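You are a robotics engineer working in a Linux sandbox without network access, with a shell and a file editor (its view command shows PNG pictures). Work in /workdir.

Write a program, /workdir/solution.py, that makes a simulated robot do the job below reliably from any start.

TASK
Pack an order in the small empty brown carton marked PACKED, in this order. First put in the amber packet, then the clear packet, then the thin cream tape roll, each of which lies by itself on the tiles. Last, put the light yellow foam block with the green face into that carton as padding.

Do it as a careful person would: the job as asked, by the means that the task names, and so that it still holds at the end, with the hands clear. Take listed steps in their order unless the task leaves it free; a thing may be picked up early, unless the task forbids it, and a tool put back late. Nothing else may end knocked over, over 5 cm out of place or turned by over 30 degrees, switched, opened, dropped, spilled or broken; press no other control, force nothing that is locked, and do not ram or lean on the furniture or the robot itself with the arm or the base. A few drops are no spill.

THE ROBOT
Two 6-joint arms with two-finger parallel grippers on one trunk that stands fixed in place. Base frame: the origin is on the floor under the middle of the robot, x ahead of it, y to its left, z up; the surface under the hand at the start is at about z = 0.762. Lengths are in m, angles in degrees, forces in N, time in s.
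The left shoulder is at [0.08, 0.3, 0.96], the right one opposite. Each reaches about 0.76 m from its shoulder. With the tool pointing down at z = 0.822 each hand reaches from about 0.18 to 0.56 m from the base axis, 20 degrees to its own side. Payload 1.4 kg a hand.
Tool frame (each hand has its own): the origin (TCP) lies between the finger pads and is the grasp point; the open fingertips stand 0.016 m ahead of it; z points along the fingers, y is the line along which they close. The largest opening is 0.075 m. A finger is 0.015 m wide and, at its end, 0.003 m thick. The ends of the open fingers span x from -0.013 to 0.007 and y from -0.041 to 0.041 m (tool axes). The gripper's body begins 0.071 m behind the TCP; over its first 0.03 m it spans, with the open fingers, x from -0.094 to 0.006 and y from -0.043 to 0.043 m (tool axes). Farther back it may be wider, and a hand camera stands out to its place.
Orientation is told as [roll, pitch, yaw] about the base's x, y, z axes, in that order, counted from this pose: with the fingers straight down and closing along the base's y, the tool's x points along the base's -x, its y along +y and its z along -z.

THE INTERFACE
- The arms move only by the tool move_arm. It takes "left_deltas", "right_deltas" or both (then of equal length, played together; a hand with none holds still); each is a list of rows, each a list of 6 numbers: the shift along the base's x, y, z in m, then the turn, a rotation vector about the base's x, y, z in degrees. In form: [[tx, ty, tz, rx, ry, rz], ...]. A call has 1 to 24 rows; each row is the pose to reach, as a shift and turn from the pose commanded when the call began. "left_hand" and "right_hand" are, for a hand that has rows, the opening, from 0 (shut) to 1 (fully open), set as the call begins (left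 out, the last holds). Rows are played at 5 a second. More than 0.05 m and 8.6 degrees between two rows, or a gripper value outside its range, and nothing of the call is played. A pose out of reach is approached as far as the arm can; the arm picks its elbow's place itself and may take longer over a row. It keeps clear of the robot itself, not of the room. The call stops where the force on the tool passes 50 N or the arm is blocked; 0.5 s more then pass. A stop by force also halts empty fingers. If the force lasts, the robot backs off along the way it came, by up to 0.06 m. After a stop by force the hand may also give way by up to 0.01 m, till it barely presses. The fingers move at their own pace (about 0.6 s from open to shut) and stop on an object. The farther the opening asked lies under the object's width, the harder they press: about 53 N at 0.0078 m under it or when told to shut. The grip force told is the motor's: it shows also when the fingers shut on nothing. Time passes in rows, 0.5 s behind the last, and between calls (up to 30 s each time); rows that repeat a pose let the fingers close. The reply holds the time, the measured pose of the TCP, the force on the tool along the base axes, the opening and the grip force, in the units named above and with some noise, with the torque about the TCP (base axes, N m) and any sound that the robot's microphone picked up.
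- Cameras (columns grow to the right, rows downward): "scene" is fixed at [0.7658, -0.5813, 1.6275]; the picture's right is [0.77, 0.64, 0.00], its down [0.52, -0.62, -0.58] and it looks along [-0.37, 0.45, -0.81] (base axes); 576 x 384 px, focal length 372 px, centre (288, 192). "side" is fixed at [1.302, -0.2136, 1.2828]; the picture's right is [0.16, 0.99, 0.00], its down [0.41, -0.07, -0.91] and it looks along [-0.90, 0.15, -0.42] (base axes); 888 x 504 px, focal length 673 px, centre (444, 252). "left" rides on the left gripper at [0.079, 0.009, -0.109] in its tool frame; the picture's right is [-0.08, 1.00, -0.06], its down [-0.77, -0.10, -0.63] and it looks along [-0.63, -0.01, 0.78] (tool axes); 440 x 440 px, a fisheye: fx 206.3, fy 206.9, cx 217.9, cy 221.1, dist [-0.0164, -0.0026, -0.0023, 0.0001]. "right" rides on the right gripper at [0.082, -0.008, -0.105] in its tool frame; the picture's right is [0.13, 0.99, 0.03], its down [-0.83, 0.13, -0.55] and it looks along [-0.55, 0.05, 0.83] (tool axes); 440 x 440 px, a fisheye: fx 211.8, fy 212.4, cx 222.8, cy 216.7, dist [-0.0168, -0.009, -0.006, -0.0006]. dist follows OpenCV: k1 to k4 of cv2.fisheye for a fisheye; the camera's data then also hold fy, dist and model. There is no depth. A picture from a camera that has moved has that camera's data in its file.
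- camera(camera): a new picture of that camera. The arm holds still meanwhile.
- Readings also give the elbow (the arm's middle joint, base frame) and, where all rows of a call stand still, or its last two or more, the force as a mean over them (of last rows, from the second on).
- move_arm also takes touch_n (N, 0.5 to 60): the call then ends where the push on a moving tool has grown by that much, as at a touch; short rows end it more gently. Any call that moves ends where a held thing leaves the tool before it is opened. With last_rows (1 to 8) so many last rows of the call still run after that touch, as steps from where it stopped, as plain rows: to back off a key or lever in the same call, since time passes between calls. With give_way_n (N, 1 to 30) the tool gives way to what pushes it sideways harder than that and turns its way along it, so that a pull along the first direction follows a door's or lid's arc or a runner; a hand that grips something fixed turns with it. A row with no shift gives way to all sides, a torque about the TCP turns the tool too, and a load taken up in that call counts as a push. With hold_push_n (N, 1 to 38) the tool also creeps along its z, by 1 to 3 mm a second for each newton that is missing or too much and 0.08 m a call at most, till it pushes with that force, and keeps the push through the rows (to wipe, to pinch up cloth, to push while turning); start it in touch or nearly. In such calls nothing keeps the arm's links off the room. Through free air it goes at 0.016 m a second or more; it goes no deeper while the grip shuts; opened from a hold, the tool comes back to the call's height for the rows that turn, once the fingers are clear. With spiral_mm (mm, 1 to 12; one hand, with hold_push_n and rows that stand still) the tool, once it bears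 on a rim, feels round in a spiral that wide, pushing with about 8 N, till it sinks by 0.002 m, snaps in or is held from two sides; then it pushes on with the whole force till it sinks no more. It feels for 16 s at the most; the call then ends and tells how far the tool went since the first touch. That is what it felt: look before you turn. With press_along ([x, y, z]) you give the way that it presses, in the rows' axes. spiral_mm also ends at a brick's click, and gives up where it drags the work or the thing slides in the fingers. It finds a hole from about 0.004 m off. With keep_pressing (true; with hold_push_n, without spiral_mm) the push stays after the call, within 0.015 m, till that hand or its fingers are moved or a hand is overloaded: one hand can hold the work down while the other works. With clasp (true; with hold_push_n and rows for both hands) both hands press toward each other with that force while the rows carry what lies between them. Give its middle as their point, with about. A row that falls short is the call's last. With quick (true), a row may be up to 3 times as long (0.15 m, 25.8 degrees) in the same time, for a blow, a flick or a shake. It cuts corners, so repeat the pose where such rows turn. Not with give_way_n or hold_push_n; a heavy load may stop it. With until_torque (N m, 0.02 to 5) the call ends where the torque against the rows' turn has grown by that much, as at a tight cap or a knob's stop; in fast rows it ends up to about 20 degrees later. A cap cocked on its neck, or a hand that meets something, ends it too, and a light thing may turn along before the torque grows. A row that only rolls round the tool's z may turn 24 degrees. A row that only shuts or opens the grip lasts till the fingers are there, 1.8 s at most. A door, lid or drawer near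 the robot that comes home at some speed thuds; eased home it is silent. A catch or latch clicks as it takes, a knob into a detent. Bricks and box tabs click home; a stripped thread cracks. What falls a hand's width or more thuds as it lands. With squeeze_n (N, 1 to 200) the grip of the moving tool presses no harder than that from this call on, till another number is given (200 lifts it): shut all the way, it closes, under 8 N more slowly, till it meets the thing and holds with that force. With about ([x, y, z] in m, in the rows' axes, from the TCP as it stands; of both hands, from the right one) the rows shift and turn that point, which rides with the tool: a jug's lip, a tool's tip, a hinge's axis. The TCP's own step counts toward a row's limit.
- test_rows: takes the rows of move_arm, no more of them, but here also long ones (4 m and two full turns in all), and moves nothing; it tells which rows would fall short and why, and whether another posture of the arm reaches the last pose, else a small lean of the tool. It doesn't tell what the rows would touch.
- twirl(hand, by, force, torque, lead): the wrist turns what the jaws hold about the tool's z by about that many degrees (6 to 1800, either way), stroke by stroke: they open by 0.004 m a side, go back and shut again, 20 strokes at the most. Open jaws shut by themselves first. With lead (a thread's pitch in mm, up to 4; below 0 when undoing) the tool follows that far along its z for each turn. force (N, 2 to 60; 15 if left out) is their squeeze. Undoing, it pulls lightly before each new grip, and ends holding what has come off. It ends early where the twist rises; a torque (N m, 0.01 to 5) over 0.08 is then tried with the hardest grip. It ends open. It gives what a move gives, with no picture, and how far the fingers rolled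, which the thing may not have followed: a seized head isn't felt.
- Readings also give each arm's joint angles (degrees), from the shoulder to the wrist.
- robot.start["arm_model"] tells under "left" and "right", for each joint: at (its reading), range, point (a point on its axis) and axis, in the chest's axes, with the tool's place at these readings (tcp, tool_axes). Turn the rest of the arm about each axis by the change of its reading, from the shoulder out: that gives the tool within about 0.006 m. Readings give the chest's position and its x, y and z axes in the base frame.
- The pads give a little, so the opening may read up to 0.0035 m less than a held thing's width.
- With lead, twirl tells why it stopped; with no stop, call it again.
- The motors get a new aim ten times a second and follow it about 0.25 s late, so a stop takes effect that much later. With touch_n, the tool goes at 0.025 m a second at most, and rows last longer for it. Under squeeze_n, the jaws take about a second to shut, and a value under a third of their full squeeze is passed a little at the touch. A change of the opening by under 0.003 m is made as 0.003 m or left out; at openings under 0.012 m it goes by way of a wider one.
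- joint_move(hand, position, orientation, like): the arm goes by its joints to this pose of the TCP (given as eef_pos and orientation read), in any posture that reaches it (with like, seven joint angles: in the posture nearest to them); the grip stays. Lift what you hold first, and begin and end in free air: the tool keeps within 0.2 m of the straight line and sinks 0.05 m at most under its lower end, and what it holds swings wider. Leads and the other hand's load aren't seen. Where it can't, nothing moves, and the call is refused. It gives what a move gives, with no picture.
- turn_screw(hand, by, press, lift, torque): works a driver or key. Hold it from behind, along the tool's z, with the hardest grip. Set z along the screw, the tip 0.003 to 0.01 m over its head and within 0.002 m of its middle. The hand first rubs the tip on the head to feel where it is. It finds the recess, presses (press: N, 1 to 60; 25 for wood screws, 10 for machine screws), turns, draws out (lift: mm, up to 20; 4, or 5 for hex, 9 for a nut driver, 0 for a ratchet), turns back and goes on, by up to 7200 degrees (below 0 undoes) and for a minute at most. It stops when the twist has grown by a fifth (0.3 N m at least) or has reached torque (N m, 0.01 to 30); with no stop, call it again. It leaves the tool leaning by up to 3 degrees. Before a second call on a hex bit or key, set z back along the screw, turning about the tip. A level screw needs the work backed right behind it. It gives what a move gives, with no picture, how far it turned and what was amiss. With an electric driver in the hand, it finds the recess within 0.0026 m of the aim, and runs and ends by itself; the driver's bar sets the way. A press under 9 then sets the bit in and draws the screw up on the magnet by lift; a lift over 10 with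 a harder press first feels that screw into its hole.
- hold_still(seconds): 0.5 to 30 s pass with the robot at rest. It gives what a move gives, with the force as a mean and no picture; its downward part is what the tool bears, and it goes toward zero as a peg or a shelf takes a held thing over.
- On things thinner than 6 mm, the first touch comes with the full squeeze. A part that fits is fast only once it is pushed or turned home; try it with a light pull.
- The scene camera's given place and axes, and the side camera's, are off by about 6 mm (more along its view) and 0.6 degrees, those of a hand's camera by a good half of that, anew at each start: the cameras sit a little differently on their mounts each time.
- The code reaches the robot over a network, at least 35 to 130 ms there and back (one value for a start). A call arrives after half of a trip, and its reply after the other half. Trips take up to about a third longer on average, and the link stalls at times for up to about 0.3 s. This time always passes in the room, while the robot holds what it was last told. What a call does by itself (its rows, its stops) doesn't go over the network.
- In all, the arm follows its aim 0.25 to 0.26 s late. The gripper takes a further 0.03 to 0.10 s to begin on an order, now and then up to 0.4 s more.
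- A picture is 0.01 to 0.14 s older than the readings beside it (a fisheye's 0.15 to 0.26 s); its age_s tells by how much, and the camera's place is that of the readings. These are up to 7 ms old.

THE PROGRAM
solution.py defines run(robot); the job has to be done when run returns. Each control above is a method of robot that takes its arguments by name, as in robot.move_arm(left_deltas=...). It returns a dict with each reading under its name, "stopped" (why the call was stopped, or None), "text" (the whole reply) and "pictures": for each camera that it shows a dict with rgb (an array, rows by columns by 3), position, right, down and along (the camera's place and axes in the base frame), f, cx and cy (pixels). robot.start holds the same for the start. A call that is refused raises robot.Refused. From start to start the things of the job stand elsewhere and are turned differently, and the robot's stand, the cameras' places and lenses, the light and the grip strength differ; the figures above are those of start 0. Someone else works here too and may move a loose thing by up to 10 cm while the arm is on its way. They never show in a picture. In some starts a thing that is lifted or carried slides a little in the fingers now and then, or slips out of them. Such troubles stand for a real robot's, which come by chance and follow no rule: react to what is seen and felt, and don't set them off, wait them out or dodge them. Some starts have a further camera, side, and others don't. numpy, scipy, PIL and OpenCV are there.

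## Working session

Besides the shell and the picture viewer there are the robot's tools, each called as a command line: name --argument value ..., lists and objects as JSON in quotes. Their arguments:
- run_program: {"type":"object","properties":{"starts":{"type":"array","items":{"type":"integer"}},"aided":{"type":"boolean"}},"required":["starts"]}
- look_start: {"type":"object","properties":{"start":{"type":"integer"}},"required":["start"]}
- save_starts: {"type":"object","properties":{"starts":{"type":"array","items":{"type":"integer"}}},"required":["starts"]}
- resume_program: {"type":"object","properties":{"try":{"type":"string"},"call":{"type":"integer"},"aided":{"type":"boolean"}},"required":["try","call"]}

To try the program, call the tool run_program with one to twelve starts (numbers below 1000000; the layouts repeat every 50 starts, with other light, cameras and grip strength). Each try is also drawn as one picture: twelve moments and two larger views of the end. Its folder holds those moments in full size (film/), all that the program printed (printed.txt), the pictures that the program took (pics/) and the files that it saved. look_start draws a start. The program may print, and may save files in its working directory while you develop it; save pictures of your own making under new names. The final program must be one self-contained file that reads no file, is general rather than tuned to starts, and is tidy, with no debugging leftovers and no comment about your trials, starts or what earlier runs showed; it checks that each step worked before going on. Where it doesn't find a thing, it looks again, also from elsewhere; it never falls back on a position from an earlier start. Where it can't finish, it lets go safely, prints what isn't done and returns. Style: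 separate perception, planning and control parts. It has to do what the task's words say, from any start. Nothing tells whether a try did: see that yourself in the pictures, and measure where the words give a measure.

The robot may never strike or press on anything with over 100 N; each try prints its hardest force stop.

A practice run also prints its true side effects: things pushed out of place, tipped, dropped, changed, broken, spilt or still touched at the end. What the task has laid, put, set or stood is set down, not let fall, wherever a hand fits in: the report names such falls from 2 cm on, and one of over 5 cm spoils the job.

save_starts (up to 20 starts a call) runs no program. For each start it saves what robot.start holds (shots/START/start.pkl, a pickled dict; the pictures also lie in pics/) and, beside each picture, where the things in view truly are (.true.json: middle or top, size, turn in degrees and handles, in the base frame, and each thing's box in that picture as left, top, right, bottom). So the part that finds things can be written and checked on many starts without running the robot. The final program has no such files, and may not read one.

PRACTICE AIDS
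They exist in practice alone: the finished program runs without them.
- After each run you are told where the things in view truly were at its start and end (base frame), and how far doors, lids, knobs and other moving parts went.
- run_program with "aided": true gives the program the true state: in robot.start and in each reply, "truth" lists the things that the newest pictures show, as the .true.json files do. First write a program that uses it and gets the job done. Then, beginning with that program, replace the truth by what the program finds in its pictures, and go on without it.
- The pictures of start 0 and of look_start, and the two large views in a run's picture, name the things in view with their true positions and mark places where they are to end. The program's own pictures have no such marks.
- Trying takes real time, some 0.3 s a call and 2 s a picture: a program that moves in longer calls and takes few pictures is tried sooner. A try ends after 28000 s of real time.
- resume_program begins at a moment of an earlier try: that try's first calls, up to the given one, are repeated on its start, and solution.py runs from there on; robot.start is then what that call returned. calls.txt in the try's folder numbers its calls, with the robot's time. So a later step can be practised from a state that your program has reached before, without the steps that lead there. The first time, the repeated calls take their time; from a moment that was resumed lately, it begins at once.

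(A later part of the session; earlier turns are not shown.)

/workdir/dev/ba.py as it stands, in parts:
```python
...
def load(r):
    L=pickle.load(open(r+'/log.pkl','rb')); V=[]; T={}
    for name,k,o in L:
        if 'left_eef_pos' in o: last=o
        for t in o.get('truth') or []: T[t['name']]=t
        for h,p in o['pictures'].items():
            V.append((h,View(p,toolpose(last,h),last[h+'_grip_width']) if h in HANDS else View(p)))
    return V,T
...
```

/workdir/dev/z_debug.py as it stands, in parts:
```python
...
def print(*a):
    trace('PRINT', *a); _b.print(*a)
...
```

run_program --starts '[100,102,103,104,108,109,111,112,113,114,115,117]'

```text
start 100: the program ran to its end; ended at 382 s after 218 calls; force stops 0; side effects: none; picture: runs/019_start100/film.png
truly, at the start (base frame, m): amber tab packet middle [0.573, 0.142, 0.771], turned -108.0 degrees; dispatch carton middle [0.666, -0.176, 0.812], turned -15.0 degrees; clear tab packet middle [0.42, 0.12, 0.771], turned -78.0 degrees; spare tape roll middle [0.387, -0.063, 0.769], turned -75.0 degrees; sponge middle [0.394, -0.341, 0.779]; white counting dish middle [0.339, -0.451, 0.779], turned -46.0 degrees; kitchen scale middle [0.567, -0.475, 0.771], turned -58.0 degrees; kitchen scale tare button middle [0.525, -0.564, 0.78], slid to -0.0 (shut 0.0, open 0.002)
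truly, at the end (base frame, m): amber tab packet middle [0.642, -0.202, 0.772]; dispatch carton middle [0.657, -0.174, 0.812], turned -15.0 degrees; clear tab packet middle [0.622, -0.175, 0.774]; spare tape roll middle [0.597, -0.187, 0.781], turned -13.0 degrees; sponge middle [0.599, -0.171, 0.805]; white counting dish middle [0.339, -0.451, 0.779], turned -46.0 degrees; kitchen scale tare button middle [0.525, -0.564, 0.78], slid to -0.0 (shut 0.0, open 0.002); kitchen scale middle [0.567, -0.475, 0.771], turned -58.0 degrees
truly, parts that move: kitchen scale tare button slides from 0 (shut) to 2 (open) mm: -0 at the start, -0 to -0 on the way, -0 at the end; carton flap turns from 0 (shut) to 80 (open) degrees: -0.1 at the start, -0.1 to -0.1 on the way, -0.1 at the end; top right drawer slides from 0 (shut) to 380 (open) mm: 0 at the start, 0 to 0 on the way, 0 at the end
The amber packet is in the carton.
The clear packet is in the carton.
The tape roll is in the carton.
The foam block is in the carton.

start 102: the program ran to its end; ended at 367 s after 214 calls; force stops 0; side effects: none; picture: runs/019_start102/film.png
truly, at the start (base frame, m): amber tab packet middle [0.518, 0.248, 0.764], turned -96.0 degrees; dispatch carton middle [0.672, -0.076, 0.805], turned -15.0 degrees; clear tab packet middle [0.381, 0.173, 0.764], turned -74.0 degrees; spare tape roll middle [0.388, 0.005, 0.762], turned -84.0 degrees; sponge middle [0.409, -0.133, 0.771]; white counting dish middle [0.435, -0.48, 0.772], turned -77.0 degrees; kitchen scale tare button middle [0.573, -0.416, 0.775], slid to -0.0 (shut 0.0, open 0.002); kitchen scale middle [0.67, -0.433, 0.765], turned -132.0 degrees; carton flap middle [0.796, 0.283, 0.757],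 turned to -0.1 degrees (shut 0.0, open 80.0)
truly, at the end (base frame, m): amber tab packet middle [0.651, -0.103, 0.766]; dispatch carton middle [0.671, -0.076, 0.805], turned -15.0 degrees; clear tab packet middle [0.629, -0.084, 0.769]; spare tape roll middle [0.61, -0.091, 0.779], turned -65.0 degrees; sponge middle [0.626, -0.1, 0.807], turned 71.0 degrees; white counting dish middle [0.435, -0.48, 0.772], turned -77.0 degrees; kitchen scale tare button middle [0.573, -0.416, 0.775], slid to -0.0 (shut 0.0, open 0.002); kitchen scale middle [0.67, -0.433, 0.765], turned -132.0 degrees
truly, parts that move: kitchen scale tare button slides from 0 (shut) to 2 (open) mm: -0 at the start, -0 to -0 on the way, -0 at the end; carton flap turns from 0 (shut) to 80 (open) degrees: -0.1 at the start, -0.1 to -0.1 on the way, -0.1 at the end
The amber packet is in the carton.
The clear packet is in the carton.
The tape roll is in the carton.
The foam block is in the carton.

start 103: the program ran to its end; ended at 389 s after 224 calls; force stops 0; side effects: none; picture: runs/019_start103/film.png
truly, at the start (base frame, m): amber tab packet middle [0.491, 0.107, 0.767], turned -109.0 degrees; dispatch carton middle [0.557, -0.173, 0.808], turned 85.0 degrees; clear tab packet middle [0.341, 0.084, 0.767], turned -80.0 degrees; spare tape roll middle [0.325, -0.092, 0.765], turned -103.0 degrees; sponge middle [0.335, -0.374, 0.774]; kitchen scale middle [0.526, -0.489, 0.767], turned -65.0 degrees; kitchen scale tare button middle [0.475, -0.576, 0.776], slid to -0.0 (shut 0.0, open 0.002); white counting dish middle [0.241, -0.538, 0.774], turned -146.0 degrees; carton flap middle [0.769, 0.114, 0.76], turned to -0.1 degrees (shut 0.0, open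 80.0)
truly, at the end (base frame, m): amber tab packet middle [0.593, -0.128, 0.768]; dispatch carton middle [0.559, -0.17, 0.808], turned 85.0 degrees; clear tab packet middle [0.509, -0.216, 0.768]; spare tape roll middle [0.541, -0.198, 0.776], turned -2.0 degrees; sponge middle [0.534, -0.194, 0.8], turned -102.0 degrees; white counting dish middle [0.241, -0.538, 0.774], turned -146.0 degrees; kitchen scale tare button middle [0.475, -0.576, 0.776], slid to -0.0 (shut 0.0, open 0.002); kitchen scale middle [0.526, -0.489, 0.767], turned -65.0 degrees
truly, parts that move: kitchen scale tare button slides from 0 (shut) to 2 (open) mm: -0 at the start, -0 to -0 on the way, -0 at the end; carton flap turns from 0 (shut) to 80 (open) degrees: -0.1 at the start, -0.1 to -0.1 on the way, -0.1 at the end; right goods cupboard door turns from 0 (shut) to 100 (open) degrees: 0 at the start, 0 to 0 on the way, 0 at the end
The amber packet is in the carton.
Trying again: the clear packet slipped.
The clear packet is in the carton.
The tape roll is in the carton.
The foam block is in the carton.

start 104: the program ran to its end; ended at 323 s after 183 calls; force stops 0; side effects: none; picture: runs/019_start104/film.png
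truly, at the start (base frame, m): amber tab packet middle [0.531, 0.191, 0.775], turned -100.0 degrees; dispatch carton middle [0.589, -0.065, 0.816], turned -119.0 degrees; clear tab packet middle [0.389, 0.157, 0.775], turned -95.0 degrees; spare tape roll middle [0.367, -0.001, 0.773], turned -75.0 degrees; sponge middle [0.368, -0.254, 0.783]; white counting dish middle [0.298, -0.467, 0.783], turned -105.0 degrees; kitchen scale tare button middle [0.526, -0.533, 0.784], slid to -0.0 (shut 0.0, open 0.002); kitchen scale middle [0.613, -0.495, 0.775], turned -99.0 degrees; carton flap middle [0.813, 0.192, 0.768], turned to -0.1 degrees (shut 0.0, open 80.0)
truly, at the end (base frame, m): amber tab packet middle [0.6, -0.076, 0.775]; dispatch carton middle [0.585, -0.065, 0.816], turned -119.0 degrees; clear tab packet middle [0.599, -0.092, 0.785]; spare tape roll middle [0.559, -0.051, 0.785], turned -80.0 degrees; sponge middle [0.553, -0.066, 0.808], turned -26.0 degrees; white counting dish middle [0.298, -0.467, 0.783], turned -105.0 degrees; kitchen scale tare button middle [0.526, -0.533, 0.784], slid to -0.0 (shut 0.0, open 0.002); kitchen scale middle [0.613, -0.495, 0.775], turned -99.0 degrees
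truly, parts that move: kitchen scale tare button slides from 0 (shut) to 2 (open) mm: -0 at the start, -0 to -0 on the way, -0 at the end; carton flap turns from 0 (shut) to 80 (open) degrees: -0.1 at the start, -0.1 to -0.1 on the way, -0.1 at the end; right goods cupboard door turns from 0 (shut) to 100 (open) degrees: 0 at the start, 0 to 0 on the way, 0 at the end
The amber packet is in the carton.
The clear packet is in the carton.
The tape roll is in the carton.
The foam block is in the carton.

start 108: the program ran to its end; ended at 325 s after 196 calls; force stops 0; side effects: none; picture: runs/019_start108/film.png
truly, at the start (base frame, m): amber tab packet middle [0.59, 0.145, 0.777], turned -82.0 degrees; dispatch carton middle [0.605, -0.084, 0.818], turned 82.0 degrees; clear tab packet middle [0.413, 0.12, 0.777], turned -78.0 degrees; spare tape roll middle [0.378, -0.065, 0.775], turned -96.0 degrees; sponge middle [0.35, -0.164, 0.784]; white counting dish middle [0.289, -0.477, 0.784], turned -49.0 degrees; kitchen scale middle [0.62, -0.534, 0.777], turned -77.0 degrees; kitchen scale tare button middle [0.549, -0.607, 0.787], slid to -0.0 (shut 0.0, open 0.002); yellow magnet release bar middle [0.626, -0.681, 0.86], slid to -0.0 (shut 0.0, open 0.032); hand magnet middle [0.626, -0.681, 0.846], turned -56.0 degrees
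truly, at the end (base frame, m): amber tab packet middle [0.609, -0.098, 0.777]; dispatch carton middle [0.601, -0.083, 0.818], turned 82.0 degrees; clear tab packet middle [0.604, -0.121, 0.782]; spare tape roll middle [0.577, -0.1, 0.788], turned 151.0 degrees; sponge middle [0.578, -0.116, 0.812]; white counting dish middle [0.289, -0.477, 0.784], turned -49.0 degrees; kitchen scale tare button middle [0.549, -0.607, 0.787], slid to -0.0 (shut 0.0, open 0.002); kitchen scale middle [0.62, -0.534, 0.777], turned -77.0 degrees; yellow magnet release bar middle [0.626, -0.681, 0.86], slid to -0.0 (shut 0.0, open 0.032); hand magnet middle [0.626, -0.681, 0.846], turned -56.0 degrees
truly, parts that move: kitchen scale tare button slides from 0 (shut) to 2 (open) mm: -0 at the start, -0 to -0 on the way, -0 at the end; yellow magnet release bar slides from 0 (shut) to 32 (open) mm: -0 at the start, -0 to -0 on the way, -0 at the end; carton flap turns from 0 (shut) to 80 (open) degrees: -0.1 at the start, -0.1 to -0.1 on the way, -0.1 at the end; right goods cupboard door turns from 0 (shut) to 100 (open) degrees: 0 at the start, 0 to 0 on the way, 0 at the end
The amber packet is in the carton.
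The clear packet is in the carton.
The tape roll is in the carton.
The foam block is in the carton.

start 109: the program ran to its end; ended at 416 s after 248 calls; force stops 0; side effects: none; picture: runs/019_start109/film.png
truly, at the start (base frame, m): amber tab packet middle [0.554, 0.131, 0.777], turned -81.0 degrees; dispatch carton middle [0.612, -0.148, 0.819], turned 144.0 degrees; clear tab packet middle [0.396, 0.115, 0.777], turned -90.0 degrees; spare tape roll middle [0.359, -0.054, 0.776], turned -97.0 degrees; sponge middle [0.374, -0.353, 0.785]; kitchen scale tare button middle [0.48, -0.442, 0.788], slid to -0.0 (shut 0.0, open 0.002); white counting dish middle [0.391, -0.511, 0.785], turned -59.0 degrees; kitchen scale middle [0.578, -0.477, 0.778], turned -140.0 degrees
truly, at the end (base frame, m): amber tab packet middle [0.635, -0.116, 0.779]; dispatch carton middle [0.62, -0.097, 0.819], turned 144.0 degrees; clear tab packet middle [0.554, -0.093, 0.779]; spare tape roll middle [0.616, -0.127, 0.789], turned -74.0 degrees; sponge middle [0.566, -0.094, 0.807], turned 53.0 degrees; white counting dish middle [0.391, -0.511, 0.785], turned -59.0 degrees; kitchen scale tare button middle [0.48, -0.442, 0.788], slid to -0.0 (shut 0.0, open 0.002); kitchen scale middle [0.578, -0.477, 0.778], turned -140.0 degrees
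truly, parts that move: kitchen scale tare button slides from 0 (shut) to 2 (open) mm: -0 at the start, -0 to -0 on the way, -0 at the end; carton flap turns from 0 (shut) to 80 (open) degrees: -0.1 at the start, -0.1 to -0.1 on the way, -0.1 at the end; right goods cupboard door turns from 0 (shut) to 100 (open) degrees: 0 at the start, 0 to 0 on the way, 0 at the end; top right drawer slides from 0 (shut) to 380 (open) mm: 0 at the start, 0 to 0 on the way, 0 at the end
Trying again: the carton isn't where it was.
The amber packet is in the carton.
The clear packet is in the carton.
The tape roll is in the carton.
The foam block is in the carton.

start 111: the program ran to its end; ended at 327 s after 188 calls; force stops 0; side effects: none; picture: runs/019_start111/film.png
truly, at the start (base frame, m): amber tab packet middle [0.566, 0.201, 0.775], turned -78.0 degrees; dispatch carton middle [0.661, -0.008, 0.816], turned 100.0 degrees; clear tab packet middle [0.415, 0.18, 0.775], turned -88.0 degrees; spare tape roll middle [0.386, -0.013, 0.773], turned -83.0 degrees; sponge middle [0.455, -0.259, 0.783]; white counting dish middle [0.419, -0.437, 0.782], turned -102.0 degrees; kitchen scale tare button middle [0.562, -0.469, 0.786], slid to -0.0 (shut 0.0, open 0.002); kitchen scale middle [0.652, -0.436, 0.776], turned -102.0 degrees; yellow magnet release bar middle [0.704, -0.598, 0.863], slid to -0.0 (shut 0.0, open 0.032); hand magnet middle [0.704, -0.598, 0.847], turned -36.0 degrees
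truly, at the end (base frame, m): amber tab packet middle [0.648, 0.038, 0.776]; dispatch carton middle [0.661, -0.008, 0.816], turned 100.0 degrees; clear tab packet middle [0.664, 0.044, 0.785]; spare tape roll middle [0.638, 0.042, 0.792], turned -30.0 degrees; sponge middle [0.655, -0.03, 0.802], turned -156.0 degrees; white counting dish middle [0.419, -0.437, 0.782], turned -102.0 degrees; kitchen scale tare button middle [0.562, -0.469, 0.786], slid to -0.0 (shut 0.0, open 0.002); kitchen scale middle [0.652, -0.436, 0.776], turned -102.0 degrees
truly, parts that move: kitchen scale tare button slides from 0 (shut) to 2 (open) mm: -0 at the start, -0 to -0 on the way, -0 at the end; yellow magnet release bar slides from 0 (shut) to 32 (open) mm: -0 at the start, -0 to -0 on the way, -0 at the end; carton flap turns from 0 (shut) to 80 (open) degrees: -0.1 at the start, -0.1 to -0.1 on the way, -0.1 at the end
The amber packet is in the carton.
The clear packet is in the carton.
The tape roll is in the carton.
The foam block is in the carton.

start 112: the program ran to its end; ended at 303 s after 176 calls; force stops 0; side effects: none; picture: runs/019_start112/film.png
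truly, at the start (base frame, m): amber tab packet middle [0.512, 0.205, 0.778], turned -94.0 degrees; dispatch carton middle [0.615, -0.05, 0.819], turned 158.0 degrees; clear tab packet middle [0.365, 0.169, 0.778], turned -94.0 degrees; spare tape roll middle [0.332, 0.017, 0.776], turned -93.0 degrees; sponge middle [0.389, -0.212, 0.786]; white counting dish middle [0.337, -0.397, 0.785], turned -52.0 degrees; kitchen scale tare button middle [0.459, -0.451, 0.79], slid to -0.0 (shut 0.0, open 0.002); kitchen scale middle [0.559, -0.476, 0.779], turned -136.0 degrees; carton flap middle [0.786, 0.224, 0.771], turned to -0.1 degrees (shut 0.0, open 80.0); steel tab middle [0.812, -0.413, 0.774], turned -129.0 degrees; steel tab middle [0.803, -0.446, 0.774], turned -125.0 degrees; steel tab middle [0.794, -0.479, 0.774], turned -74.0 degrees; yellow magnet release bar middle [0.7, -0.631, 0.862], slid to -0.0 (shut 0.0, open 0.032)
truly, at the end (base frame, m): amber tab packet middle [0.565, 0.005, 0.779]; dispatch carton middle [0.615, -0.05, 0.819], turned 158.0 degrees; clear tab packet middle [0.565, -0.014, 0.784]; spare tape roll middle [0.566, -0.019, 0.793], turned -159.0 degrees; sponge middle [0.579, -0.058, 0.808], turned 87.0 degrees; white counting dish middle [0.337, -0.397, 0.785], turned -52.0 degrees; kitchen scale tare button middle [0.459, -0.451, 0.79], slid to -0.0 (shut 0.0, open 0.002); kitchen scale middle [0.559, -0.476, 0.779], turned -136.0 degrees
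truly, parts that move: kitchen scale tare button slides from 0 (shut) to 2 (open) mm: -0 at the start, -0 to -0 on the way, -0 at the end; carton flap turns from 0 (shut) to 80 (open) degrees: -0.1 at the start, -0.1 to -0.1 on the way, -0.1 at the end; yellow magnet release bar slides from 0 (shut) to 32 (open) mm: -0 at the start, -0 to -0 on the way, -0 at the end
The amber packet is in the carton.
The clear packet is in the carton.
The tape roll is in the carton.
The foam block is in the carton.

start 113: the program ran to its end; ended at 332 s after 190 calls; force stops 0; side effects: none; picture: runs/019_start113/film.png
truly, at the start (base frame, m): amber tab packet middle [0.562, 0.185, 0.76], turned -102.0 degrees; dispatch carton middle [0.612, -0.031, 0.801], turned -8.0 degrees; clear tab packet middle [0.388, 0.134, 0.76], turned -107.0 degrees; spare tape roll middle [0.376, -0.03, 0.758], turned -79.0 degrees; sponge middle [0.423, -0.312, 0.767]; white counting dish middle [0.321, -0.494, 0.767], turned -107.0 degrees; kitchen scale tare button middle [0.558, -0.483, 0.77], slid to -0.0 (shut 0.0, open 0.002); kitchen scale middle [0.622, -0.412, 0.76], turned -75.0 degrees; yellow magnet release bar middle [0.689, -0.643, 0.848], slid to -0.0 (shut 0.0, open 0.032)
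truly, at the end (base frame, m): amber tab packet middle [0.552, -0.013, 0.761]; dispatch carton middle [0.61, -0.02, 0.801], turned -8.0 degrees; clear tab packet middle [0.661, 0.0, 0.762]; spare tape roll middle [0.558, -0.031, 0.771], turned -130.0 degrees; sponge middle [0.563, -0.011, 0.798], turned 3.0 degrees; white counting dish middle [0.321, -0.494, 0.767], turned -107.0 degrees; kitchen scale tare button middle [0.558, -0.483, 0.77], slid to -0.0 (shut 0.0, open 0.002); kitchen scale middle [0.622, -0.412, 0.76], turned -75.0 degrees
truly, parts that move: kitchen scale tare button slides from 0 (shut) to 2 (open) mm: -0 at the start, -0 to -0 on the way, -0 at the end; yellow magnet release bar slides from 0 (shut) to 32 (open) mm: -0 at the start, -0 to -0 on the way, -0 at the end; carton flap turns from 0 (shut) to 80 (open) degrees: -0.1 at the start, -0.1 to -0.1 on the way, -0.1 at the end; right goods cupboard door turns from 0 (shut) to 100 (open) degrees: 7 at the start, 7 to 7 on the way, 7 at the end; top right drawer slides from 0 (shut) to 380 (open) mm: 0 at the start, 0 to 0 on the way, 0 at the end
The amber packet is in the carton.
Trying again: the clear packet isn't where it was.
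The clear packet is in the carton.
The tape roll is in the carton.
The foam block is in the carton.

start 114: the program ran to its end; ended at 331 s after 186 calls; force stops 0; side effects: amber tab packet was let fall 2 cm into its place; picture: runs/019_start114/film.png
truly, at the start (base frame, m): amber tab packet middle [0.622, 0.263, 0.77], turned -81.0 degrees; dispatch carton middle [0.684, -0.064, 0.811], turned -56.0 degrees; clear tab packet middle [0.482, 0.211, 0.77], turned -77.0 degrees; spare tape roll middle [0.45, 0.04, 0.768], turned -87.0 degrees; sponge middle [0.409, -0.199, 0.777]; white counting dish middle [0.434, -0.346, 0.777], turned -87.0 degrees; kitchen scale tare button middle [0.644, -0.407, 0.78], slid to -0.0 (shut 0.0, open 0.002); kitchen scale middle [0.722, -0.342, 0.77], turned -84.0 degrees; top right drawer middle [0.54, -0.555, 0.55], slid to 0.0 (shut 0.0, open 0.38)
truly, at the end (base frame, m): amber tab packet middle [0.668, -0.039, 0.772]; dispatch carton middle [0.684, -0.064, 0.811], turned -56.0 degrees; clear tab packet middle [0.655, -0.046, 0.78]; spare tape roll middle [0.657, -0.03, 0.796], turned -11.0 degrees; sponge middle [0.628, -0.041, 0.813]; white counting dish middle [0.434, -0.346, 0.777], turned -87.0 degrees; kitchen scale tare button middle [0.644, -0.407, 0.78], slid to -0.0 (shut 0.0, open 0.002)
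truly, parts that move: kitchen scale tare button slides from 0 (shut) to 2 (open) mm: -0 at the start, -0 to -0 on the way, -0 at the end; top right drawer slides from 0 (shut) to 380 (open) mm: 0 at the start, 0 to 0 on the way, 0 at the end; carton flap turns from 0 (shut) to 80 (open) degrees: -0.1 at the start, -0.1 to -0.1 on the way, -0.1 at the end; right goods cupboard door turns from 0 (shut) to 100 (open) degrees: 19.6 at the start, 19.6 to 19.6 on the way, 19.6 at the end
The amber packet is in the carton.
Trying again: the clear packet isn't where it was.
The clear packet is in the carton.
The tape roll is in the carton.
The foam block is in the carton.

start 115: the program ran to its end; ended at 300 s after 175 calls; force stops 0; side effects: none; picture: runs/019_start115/film.png
truly, at the start (base frame, m): amber tab packet middle [0.529, 0.229, 0.76], turned -69.0 degrees; dispatch carton middle [0.641, -0.063, 0.801], turned 138.0 degrees; clear tab packet middle [0.392, 0.179, 0.76], turned -69.0 degrees; spare tape roll middle [0.386, -0.012, 0.758], turned -71.0 degrees; sponge middle [0.414, -0.145, 0.768]; white counting dish middle [0.388, -0.429, 0.767], turned -67.0 degrees; kitchen scale tare button middle [0.549, -0.498, 0.769], slid to -0.0 (shut 0.0, open 0.002); kitchen scale middle [0.64, -0.451, 0.76], turned -93.0 degrees; carton flap middle [0.81, 0.26, 0.754], turned to -0.1 degrees (shut 0.0, open 80.0)
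truly, at the end (base frame, m): amber tab packet middle [0.602, -0.017, 0.762]; dispatch carton middle [0.634, -0.076, 0.801], turned 138.0 degrees; clear tab packet middle [0.617, -0.051, 0.765]; spare tape roll middle [0.579, -0.054, 0.774], turned 24.0 degrees; sponge middle [0.592, -0.063, 0.797], turned 56.0 degrees; white counting dish middle [0.388, -0.429, 0.767], turned -67.0 degrees; kitchen scale tare button middle [0.549, -0.498, 0.769], slid to -0.0 (shut 0.0, open 0.002); kitchen scale middle [0.64, -0.451, 0.76], turned -93.0 degrees
truly, parts that move: kitchen scale tare button slides from 0 (shut) to 2 (open) mm: -0 at the start, -0 to -0 on the way, -0 at the end; carton flap turns from 0 (shut) to 80 (open) degrees: -0.1 at the start, -0.1 to -0.1 on the way, -0.1 at the end
The amber packet is in the carton.
The clear packet is in the carton.
The tape roll is in the carton.
The foam block is in the carton.

start 117: the program ran to its end; ended at 335 s after 191 calls; force stops 0; side effects: none; picture: runs/019_start117/film.png
truly, at the start (base frame, m): amber tab packet middle [0.515, 0.21, 0.761], turned -95.0 degrees; dispatch carton middle [0.528, -0.083, 0.802], turned 4.0 degrees; clear tab packet middle [0.353, 0.183, 0.761], turned -98.0 degrees; spare tape roll middle [0.324, -0.009, 0.759], turned -109.0 degrees; sponge middle [0.286, -0.135, 0.769]; kitchen scale tare button middle [0.48, -0.423, 0.771], slid to -0.0 (shut 0.0, open 0.002); white counting dish middle [0.307, -0.46, 0.768], turned -34.0 degrees; kitchen scale middle [0.586, -0.41, 0.761], turned -112.0 degrees; carton flap middle [0.778, 0.206, 0.755], turned to -0.1 degrees (shut 0.0, open 80.0); steel tab middle [0.802, -0.431, 0.757], turned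 -81.0 degrees; yellow magnet release bar middle [0.68, -0.646, 0.845], slid to -0.0 (shut 0.0, open 0.032); steel tab middle [0.815, -0.399, 0.757], turned -133.0 degrees
truly, at the end (base frame, m): amber tab packet middle [0.568, -0.068, 0.762]; dispatch carton middle [0.525, -0.083, 0.802], turned 4.0 degrees; clear tab packet middle [0.481, -0.057, 0.763]; spare tape roll middle [0.572, -0.086, 0.77], turned -57.0 degrees; sponge middle [0.492, -0.069, 0.789], turned 109.0 degrees; white counting dish middle [0.307, -0.46, 0.768], turned -34.0 degrees; kitchen scale tare button middle [0.48, -0.423, 0.771], slid to -0.0 (shut 0.0, open 0.002); kitchen scale middle [0.586, -0.41, 0.761], turned -112.0 degrees
truly, parts that move: kitchen scale tare button slides from 0 (shut) to 2 (open) mm: -0 at the start, -0 to -0 on the way, -0 at the end; carton flap turns from 0 (shut) to 80 (open) degrees: -0.1 at the start, -0.1 to -0.1 on the way, -0.1 at the end; yellow magnet release bar slides from 0 (shut) to 32 (open) mm: -0 at the start, -0 to -0 on the way, -0 at the end; right goods cupboard door turns from 0 (shut) to 100 (open) degrees: 0 at the start, 0 to 0 on the way, 0 at the end
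The amber packet is in the carton.
The clear packet is in the carton.
The tape roll is in the carton.
The foam block is in the carton.
```

```bash
cd /workdir; echo 103; grep -n -B12 -A22 'slipped' runs/019_start103/out.txt | grep -v 'lower above' | cut -c1-220; echo 109;  grep -n -B14 -A3 "carton isn" runs/019_start109/out.txt | cut -c1-200; echo 114; grep -n -m1 -A12 set_down runs/019_start114/out.txt | cut -c1-200; grep -m1 -B4 gripped runs/019_start114/out.txt | cut -c1-200; grep -m2 choose runs/019_start114/out.txt; grep -m1 direct runs/019_start114/out.txt; cat dev/t_show.py
```

```text
103
52-[72 127] table 0.7538 0.7599
53-[72 127] touch aside [-1.9 -1.8 -7.2]
54-[73 127] down <clear 0.337 0.089 0.754 y100 s1.00> True
55-[75 134] gripped 0.0016
56-[76 136] False
57-[76 136] direct 0.1 detour 4.1
58-[77 139] STOP stopped in row 1 (right hand): the held thing left the tool; the commanded pose is now the measured one
59:[77 139] PRINT Trying again: the clear packet slipped.
60-[81 143] felt False
61-[82 143] steadiness 1
62-[86 151] survey <carto 0.547 -0.169 0.750 y85 s1.00> <foam  0.324 -0.379 0.753 y77 s0.68> <tape  0.314 -0.094 0.754 y0 s1.00> <clear 0.367 0.102 0.754 y50 s1.00>
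63-[86 151] added -0.0
64-[86 151] choose [2.7, 0.6] detour 4.1
65-[89 167]   carton fit <carto 0.560 -0.169 0.751 y85 s0.99> [271.7 208.7  99.8]
66-[89 167] look_for right <foam  0.324 -0.379 0.753 y77 s0.68> <tape  0.322 -0.088 0.754 y0 s0.50> <clear 0.375 0.109 0.754 y51 s1.00>
67-[91 170] aim <clear 0.377 0.108 0.754 y51 s1.00> miss 3.5 cost 0.6
68-[93 172] aim <clear 0.377 0.108 0.754 y50 s1.00> miss 3.2 cost 0.6
69-[94 172] outline 1.00 1.00
76-[102 181] table 0.7538 0.7592
77-[102 181] touch aside [-2.5  0.6 -5.4]
78-[103 181] down <clear 0.377 0.109 0.754 y51 s0.71> False
79-[105 189] gripped 0.0051
80-[106 190] False
81-[106 190] direct 0.6 detour 4.1
109
28-[38 72]    lower above 3.8 stalled 17.2 lag [ 2.1 -3.4 25.7] F 6.9
29-[39 73] placed [ 1.5 -2.1  5.3] width 0.0048
30-[40 75] eased 2.7
31-[43 81] wiped 0.0
32-[49 86] felt False
33-[50 86] steadiness 0
34-[50 86] choose [8.3, 0.6] detour 12.6
35-[54 102]   carton fit <carto 0.604 -0.127 0.768 y145 s0.31> [270.2 209.5 100. ]
36-[54 102] look_for right <clear 0.403 0.116 0.768 y90 s1.00> <foam  0.384 -0.357 0.759 y63 s1.00> <tape  0.363 -0.050 0.768 y0 s0.94> <amber 0.323 -0.172 0.768 y16 s1.00>
37-[56 106] aim <amber 0.321 -0.173 0.768 y16 s1.00> miss 2.0 cost 0.0
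38-[57 106] aim <amber 0.321 -0.173 0.768 y16 s1.00> miss 2.0 cost 0.0
39-[58 106] outline 1.00 0.02
40-[61 111] survey <carto 0.623 -0.100 0.772 y142 s0.92> <clear 0.395 0.111 0.768 y90 s1.00> <foam  0.366 -0.342 0.766 y53 s0.63> <tape  0.355 -0.043 0.768 y0 s0.72> <amber 0.316 -0.162 0.768 y16 s1.0
41-[63 119]   carton fit <carto 0.628 -0.094 0.769 y144 s0.88> [270.2 209.5 100. ]
42:[63 119] PRINT Trying again: the carton isn't where it was.
43-[63 119] choose [3.9, 0.8] detour 12.8
44-[65 127]   carton fit <carto 0.627 -0.094 0.768 y144 s0.83> [270.2 209.5 100. ]
45-[65 127] look_for right <clear 0.395 0.111 0.768 y90 s1.00> <foam  0.384 -0.356 0.759 y64 s0.99> <tape  0.362 -0.049 0.769 y0 s0.92> <amber 0.322 -0.171 0.769 y16 s1.00>
114
26:[36 70] set_down cost 8.2 lean 48 gap 18 leeway 0
27-[38 76]    lower above 7.8 stalled 4.0 lag [ 0.3 -2.4  8.9] F 1.7
28-[39 78]    lower above 0.5 stalled 0.0 lag [ 0.5 -2.4  8.6] F 1.3
29-[39 78] placed [ 0.9 -1.8  0.5] width 0.0053
30-[42 84] wiped 0.0011
31-[48 91] felt False
32-[49 91] steadiness 0
33-[53 99] survey <carto 0.671 -0.046 0.760 y123 s0.77> <clear 0.468 0.237 0.759 y99 s1.00> <tape  0.431 0.065 0.759 y0 s0.78> <foam  0.387 -0.182 0.757 y103 s0.89>
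34-[53 99] added 2.3
35-[53 99] PRINT The amber packet is in the carton.
36-[53 99] ===== clear packet
37-[53 99] choose [3.3, inf] detour 8.0
38-[55 108]   carton fit <carto 0.700 -0.078 0.750 y124 s0.98> [272.  209.8  98.9]
[24 44]    lower above 0.4 stalled 13.1 lag [ 2.4 -2.6 24.4] F 6.9
[25 45] table 0.7595 0.7599
[25 45] touch aside [ 0.1 -0.7 -1. ]
[26 45] down <amber 0.624 0.265 0.760 y100 s0.73> False
[28 52] gripped 0.005
[8 17] choose [8.8, inf] detour 9.9
[53 99] choose [3.3, inf] detour 8.0
[29 54] direct 8.0 detour 9.9
import sys; sys.path.insert(0,'/workdir/dev')
from lib import *
r=sys.argv[1]; ids=[int(a) for a in sys.argv[2].split(',')]; cols=int(sys.argv[3]) if len(sys.argv)>3 else 4
L=pickle.load(open(r+'/log.pkl','rb'))
tiles=[]
for i in ids:
    for c,p in L[i][2]['pictures'].items(): tiles.append(label(p['rgb'].copy(),f"{i} {c} {L[i][1].get('tag','')}"))
grid(tiles,cols)
```

```bash
cd /workdir; sed -n 35,53p runs/019_start103/out.txt | cut -c1-200; python3 - <<'E'
import pickle,numpy as np
L=pickle.load(open('runs/019_start103/log.pkl','rb'))
for i in range(72,81):
    n,k,o=L[i]
    print(i,n,{a:(b if 'deltas' not in a else (len(b),np.round(b[0],3).tolist(),np.round(b[-1],3).tolist())) for a,b in k.items() if a!='stack'})
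    if 'right_eef_pos' in o: print('    ',o['t'],o['right_eef_pos'],o['right_orientation'],o['right_grip_width'],o['right_grasp_force'],o.get('stopped'))
print(L[77][2]['text'][:600])
E
python3 dev/t_show.py runs/019_start103 63,73,78,93,103 5
```

```text
[53 92] steadiness 1
[56 97] survey <carto 0.547 -0.170 0.750 y84 s1.00> <clear 0.331 0.083 0.754 y96 s1.00> <foam  0.324 -0.379 0.753 y77 s0.69> <tape  0.314 -0.094 0.754 y0 s1.00>
[56 97] added 3.5
[56 97] PRINT The amber packet is in the carton.
[56 97] ===== clear packet
[56 97] choose [2.5, 0.1] detour 4.1
[59 112]   carton fit <carto 0.562 -0.169 0.751 y85 s0.88> [271.7 208.7  99.8]
[59 112] look_for right <foam  0.324 -0.379 0.753 y77 s0.69> <tape  0.322 -0.089 0.754 y0 s0.69> <clear 0.341 0.088 0.754 y97 s1.00>
[61 116] aim <clear 0.338 0.089 0.754 y98 s1.00> miss 4.3 cost 0.0
[63 118] aim <clear 0.337 0.089 0.754 y100 s1.00> miss 2.5 cost 0.1
[64 118] outline 1.00 1.00
[66 121]    lower above 24.5 stalled 5.3 lag [1.3 0.9 6.6] F 1.4
[67 122]    lower above 18.7 stalled 0.0 lag [2.  1.4 7.8] F 0.8
[68 123]    lower above 10.9 stalled 0.0 lag [2.4 2.8 7.1] F 1.5
[69 124]    lower above 7.3 stalled 0.0 lag [ 2.9  4.5 10.5] F 2.3
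[70 125]    lower above 6.9 stalled 6.6 lag [ 3.7  5.6 17.1] F 6.2
[71 126]    lower above 6.2 stalled 12.9 lag [ 3.3  5.4 23.4] F 9.1
[72 127] table 0.7538 0.7599
[72 127] touch aside [-1.9 -1.8 -7.2]
72 move_arm {'right_deltas': (1, [0.0, 0.0, 0.013, 0.0, 0.0, 0.0], [0.0, 0.0, 0.013, 0.0, 0.0, 0.0])}
     126.9 [0.3356, 0.095, 0.7778] [-2.8, -1.8, 96.8] 0.0749 0.0 None
73 camera {'camera': 'right'}
74 move_arm {'right_deltas': (1, [0.0, 0.0, 0.0, 0.0, 0.0, 0.0], [0.0, 0.0, 0.0, 0.0, 0.0, 0.0]), 'squeeze_n': 10.0, 'right_hand': 0.0}
     132.6 [0.3404, 0.0953, 0.7786] [-4.2, -1.7, 97.6] 0.0016 25.8 None
75 move_arm {'right_deltas': (2, [0.0, 0.0, 0.0, 0.0, 0.0, 0.0], [0.0, 0.0, 0.0, 0.0, 0.0, 0.0])}
     133.6 [0.3401, 0.0952, 0.7786] [-4.1, -1.7, 97.6] 0.0016 26.4 None
76 move_arm {'right_deltas': (6, [0.008, 0.005, 0.021, 1.271, -2.221, 0.247], [0.009, 0.006, 0.057, 1.271, -2.221, 0.247])}
     135.5 [0.3398, 0.092, 0.8135] [-3.6, -0.7, 97.5] 0.0016 25.6 None
77 move_arm {'right_deltas': (22, [-0.0, -0.004, 0.007, -0.241, -0.215, -0.094], [0.106, -0.125, 0.089, 9.623, 2.403, -109.113])}
     138.7 [0.34, 0.0925, 0.8151] [-3.8, -0.9, 97.5] 0.0 7.1 stopped in row 1 (right hand): the held thing left the tool; the commanded pose is now the measured one
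78 move_arm {'right_deltas': (3, [0.0, 0.0, 0.015, 0.0, -0.0, 0.0], [0.0, 0.0, 0.03, -0.0, 0.0, 0.0])}
     139.9 [0.3387, 0.0901, 0.8372] [-3.2, -0.2, 97.5] 0.0 6.7 None
79 camera {'camera': 'right'}
80 move_arm {'right_deltas': (6, [-0.009, 0.002, -0.007, -0.777, 0.497, 1.006], [-0.037, 0.02, -0.007, -0.794, 0.469, 5.006])}
     141.9 [0.3045, 0.1124, 0.8354] [-3.1, -0.1, 102.4] 0.0 6.8 None
t: 138.7
left_eef_pos: [0.3119, 0.4266, 1.0203]
left_orientation: [-1.6, -14.9, 30.4]
left_ft_force: [-0.4, 0.0, -0.2]
left_torque: [0.01, -0.01, -0.01]
left_grip_width: 0.0749
left_grasp_force: 0.0
left_joint angles: [-27.6, -1.4, 0.0, 96.1, 70.4, 89.1, 2.6]
left_elbow: [0.072, 0.3062, 1.224]
right_eef_pos: [0.34, 0.0925, 0.8151]
right_orientation: [-3.8, -0.9, 97.5]
right_ft_force: [0.6, 0.1, 0.8]
right_torque: [0.0, 0.0, 0.03]
right_grip_width: 0.0
right_grasp_force: 7.1
right_joint angles: [58.6, 61.5, 0.0, 49.2, 66.2, 92.4, -39.0]
right_elbow: [0.1909, -0.0849, 1.0861]
right joints allow 
```

View /workdir/dev/m.png

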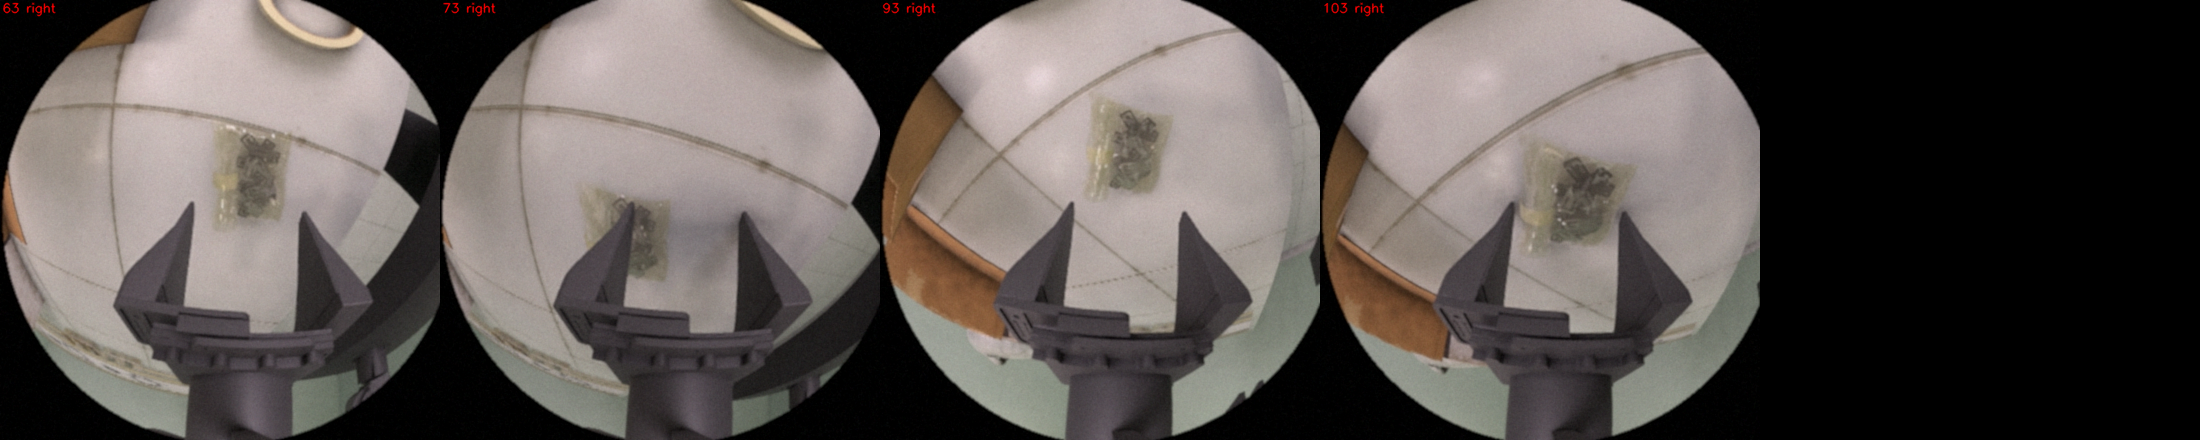

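```bash
cd /workdir; grep -H '\] down' runs/01[5-9]*/out.txt | awk '{print $4, $NF}' | sort | uniq -c; grep -H '\] down' runs/01[5-9]*/out.txt | grep True | cut -c1-140; grep -h gripped runs/01[5-9]*/out.txt | awk '{print $4}' | sort -n | tr '\n' ' '
```

```text
     41 <amber False
     13 <amber True
     41 <clear False
      2 <clear True
     37 <foam False
      2 <foam True
     40 <tape False
runs/015_start10/out.txt:[203 324] down <foam  0.269 -0.256 0.753 y53 s1.00 err -0 1 y1> True
runs/015_start11/out.txt:[24 44] down <amber 0.569 0.203 0.761 y103 s1.00 err 3 2 y1> True
runs/015_start7/out.txt:[66 102] down <amber 0.330 -0.180 0.760 y48 s1.00 err -5 1 y-0> True
runs/016_start19/out.txt:[26 46] down <amber 0.502 0.181 0.758 y90 s1.00 err 3 -4 y1> True
runs/016_start52/out.txt:[73 114] down <amber 0.475 0.079 0.756 y68 s0.99 err 2 0 y-2> True
runs/017_start54/out.txt:[24 40] down <amber 0.535 0.191 0.762 y81 s1.00 err 4 0 y1> True
runs/017_start55/out.txt:[24 39] down <amber 0.530 0.150 0.763 y92 s1.00 err 3 0 y-0> True
runs/017_start58/out.txt:[212 391] down <foam  0.352 -0.165 0.764 y159 s1.00 err 2 -1 y-1> True
runs/017_start61/out.txt:[134 238] down <clear 0.514 0.104 0.762 y47 s0.76 err 7 -4 y-1> True
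runs/018_start56/out.txt:[26 44] down <amber 0.513 0.095 0.760 y69 s0.93 err -11 -7 y-1> True
runs/019_start100/out.txt:[68 111] down <amber 0.470 0.007 0.758 y39 s0.93> True
runs/019_start102/out.txt:[65 102] down <amber 0.458 0.095 0.753 y79 s1.00> True
runs/019_start103/out.txt:[24 40] down <amber 0.491 0.112 0.754 y73 s1.00> True
runs/019_start103/out.txt:[73 127] down <clear 0.337 0.089 0.754 y100 s1.00> True
runs/019_start109/out.txt:[26 44] down <amber 0.558 0.131 0.768 y101 s1.00> True
runs/019_start111/out.txt:[27 47] down <amber 0.570 0.203 0.762 y103 s1.00> True
runs/019_start113/out.txt:[24 43] down <amber 0.561 0.179 0.748 y78 s1.00> True
0.0016 0.002 0.0029 0.0032 0.0033 0.0034 0.0037 0.0037 0.0038 0.0039 0.004 0.004 0.0041 0.0041 0.0041 0.0041 0.0041 0.0041 0.0042 0.0043 0.0043 0.0044 0.0044 0.0045 0.0045 0.0045 0.0045 0.0045 0.0045 0.0046 0.0046 0.0046 0.0046 0.0046 0.0046 0.0047 0.0047 0.0047 0.0047 0.0047 0.0047 0.0048 0.0048 0.0048 0.0048 0.0048 0.0048 0.0048 0.0048 0.005 0.005 0.005 0.005 0.005 0.005 0.005 0.005 0.005 0.0051 0.0051 0.0051 0.0051 0.0051 0.0051 0.0051 0.0051 0.0051 0.0052 0.0052 0.0052 0.0052 0.0053 0.0053 0.0053 0.0053 0.0053 0.0053 0.0054 0.0054 0.0054 0.0054 0.0055 0.0055 0.0055 0.0055 0.0056 0.0056 0.0057 0.0058 0.0058 0.0059 0.0063 0.0065 0.0067 0.0077 0.0078 0.008 0.0081 0.0082 0.0082 0.0085 0.0085 0.0086 0.0086 0.0086 0.0087 0.0088 0.0088 0.0089 0.009 0.009 0.009 0.009 0.0092 0.0094 0.0096 0.0096 0.0097 0.0097 0.0098 0.0099 0.0099 0.0101 0.0101 0.0101 0.0102 0.0102 0.0103 0.0103 0.0103 0.0104 0.0106 0.0107 0.0107 0.0107 0.0107 0.0511 0.0522 0.0522 0.0525 0.0525 0.0526 0.0527 0.0528 0.0528 0.0528 0.0529 0.0529 0.053 0.0533 0.0535 0.0536 0.0538 0.054 0.054 0.0541 0.0541 0.0541 0.0542 0.0542 0.0544 0.0548 0.055 0.055 0.0554 0.0559 0.0559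 0.0559 0.056 0.0561 0.0562 0.0562 0.0563 0.0566 0.0575 
```

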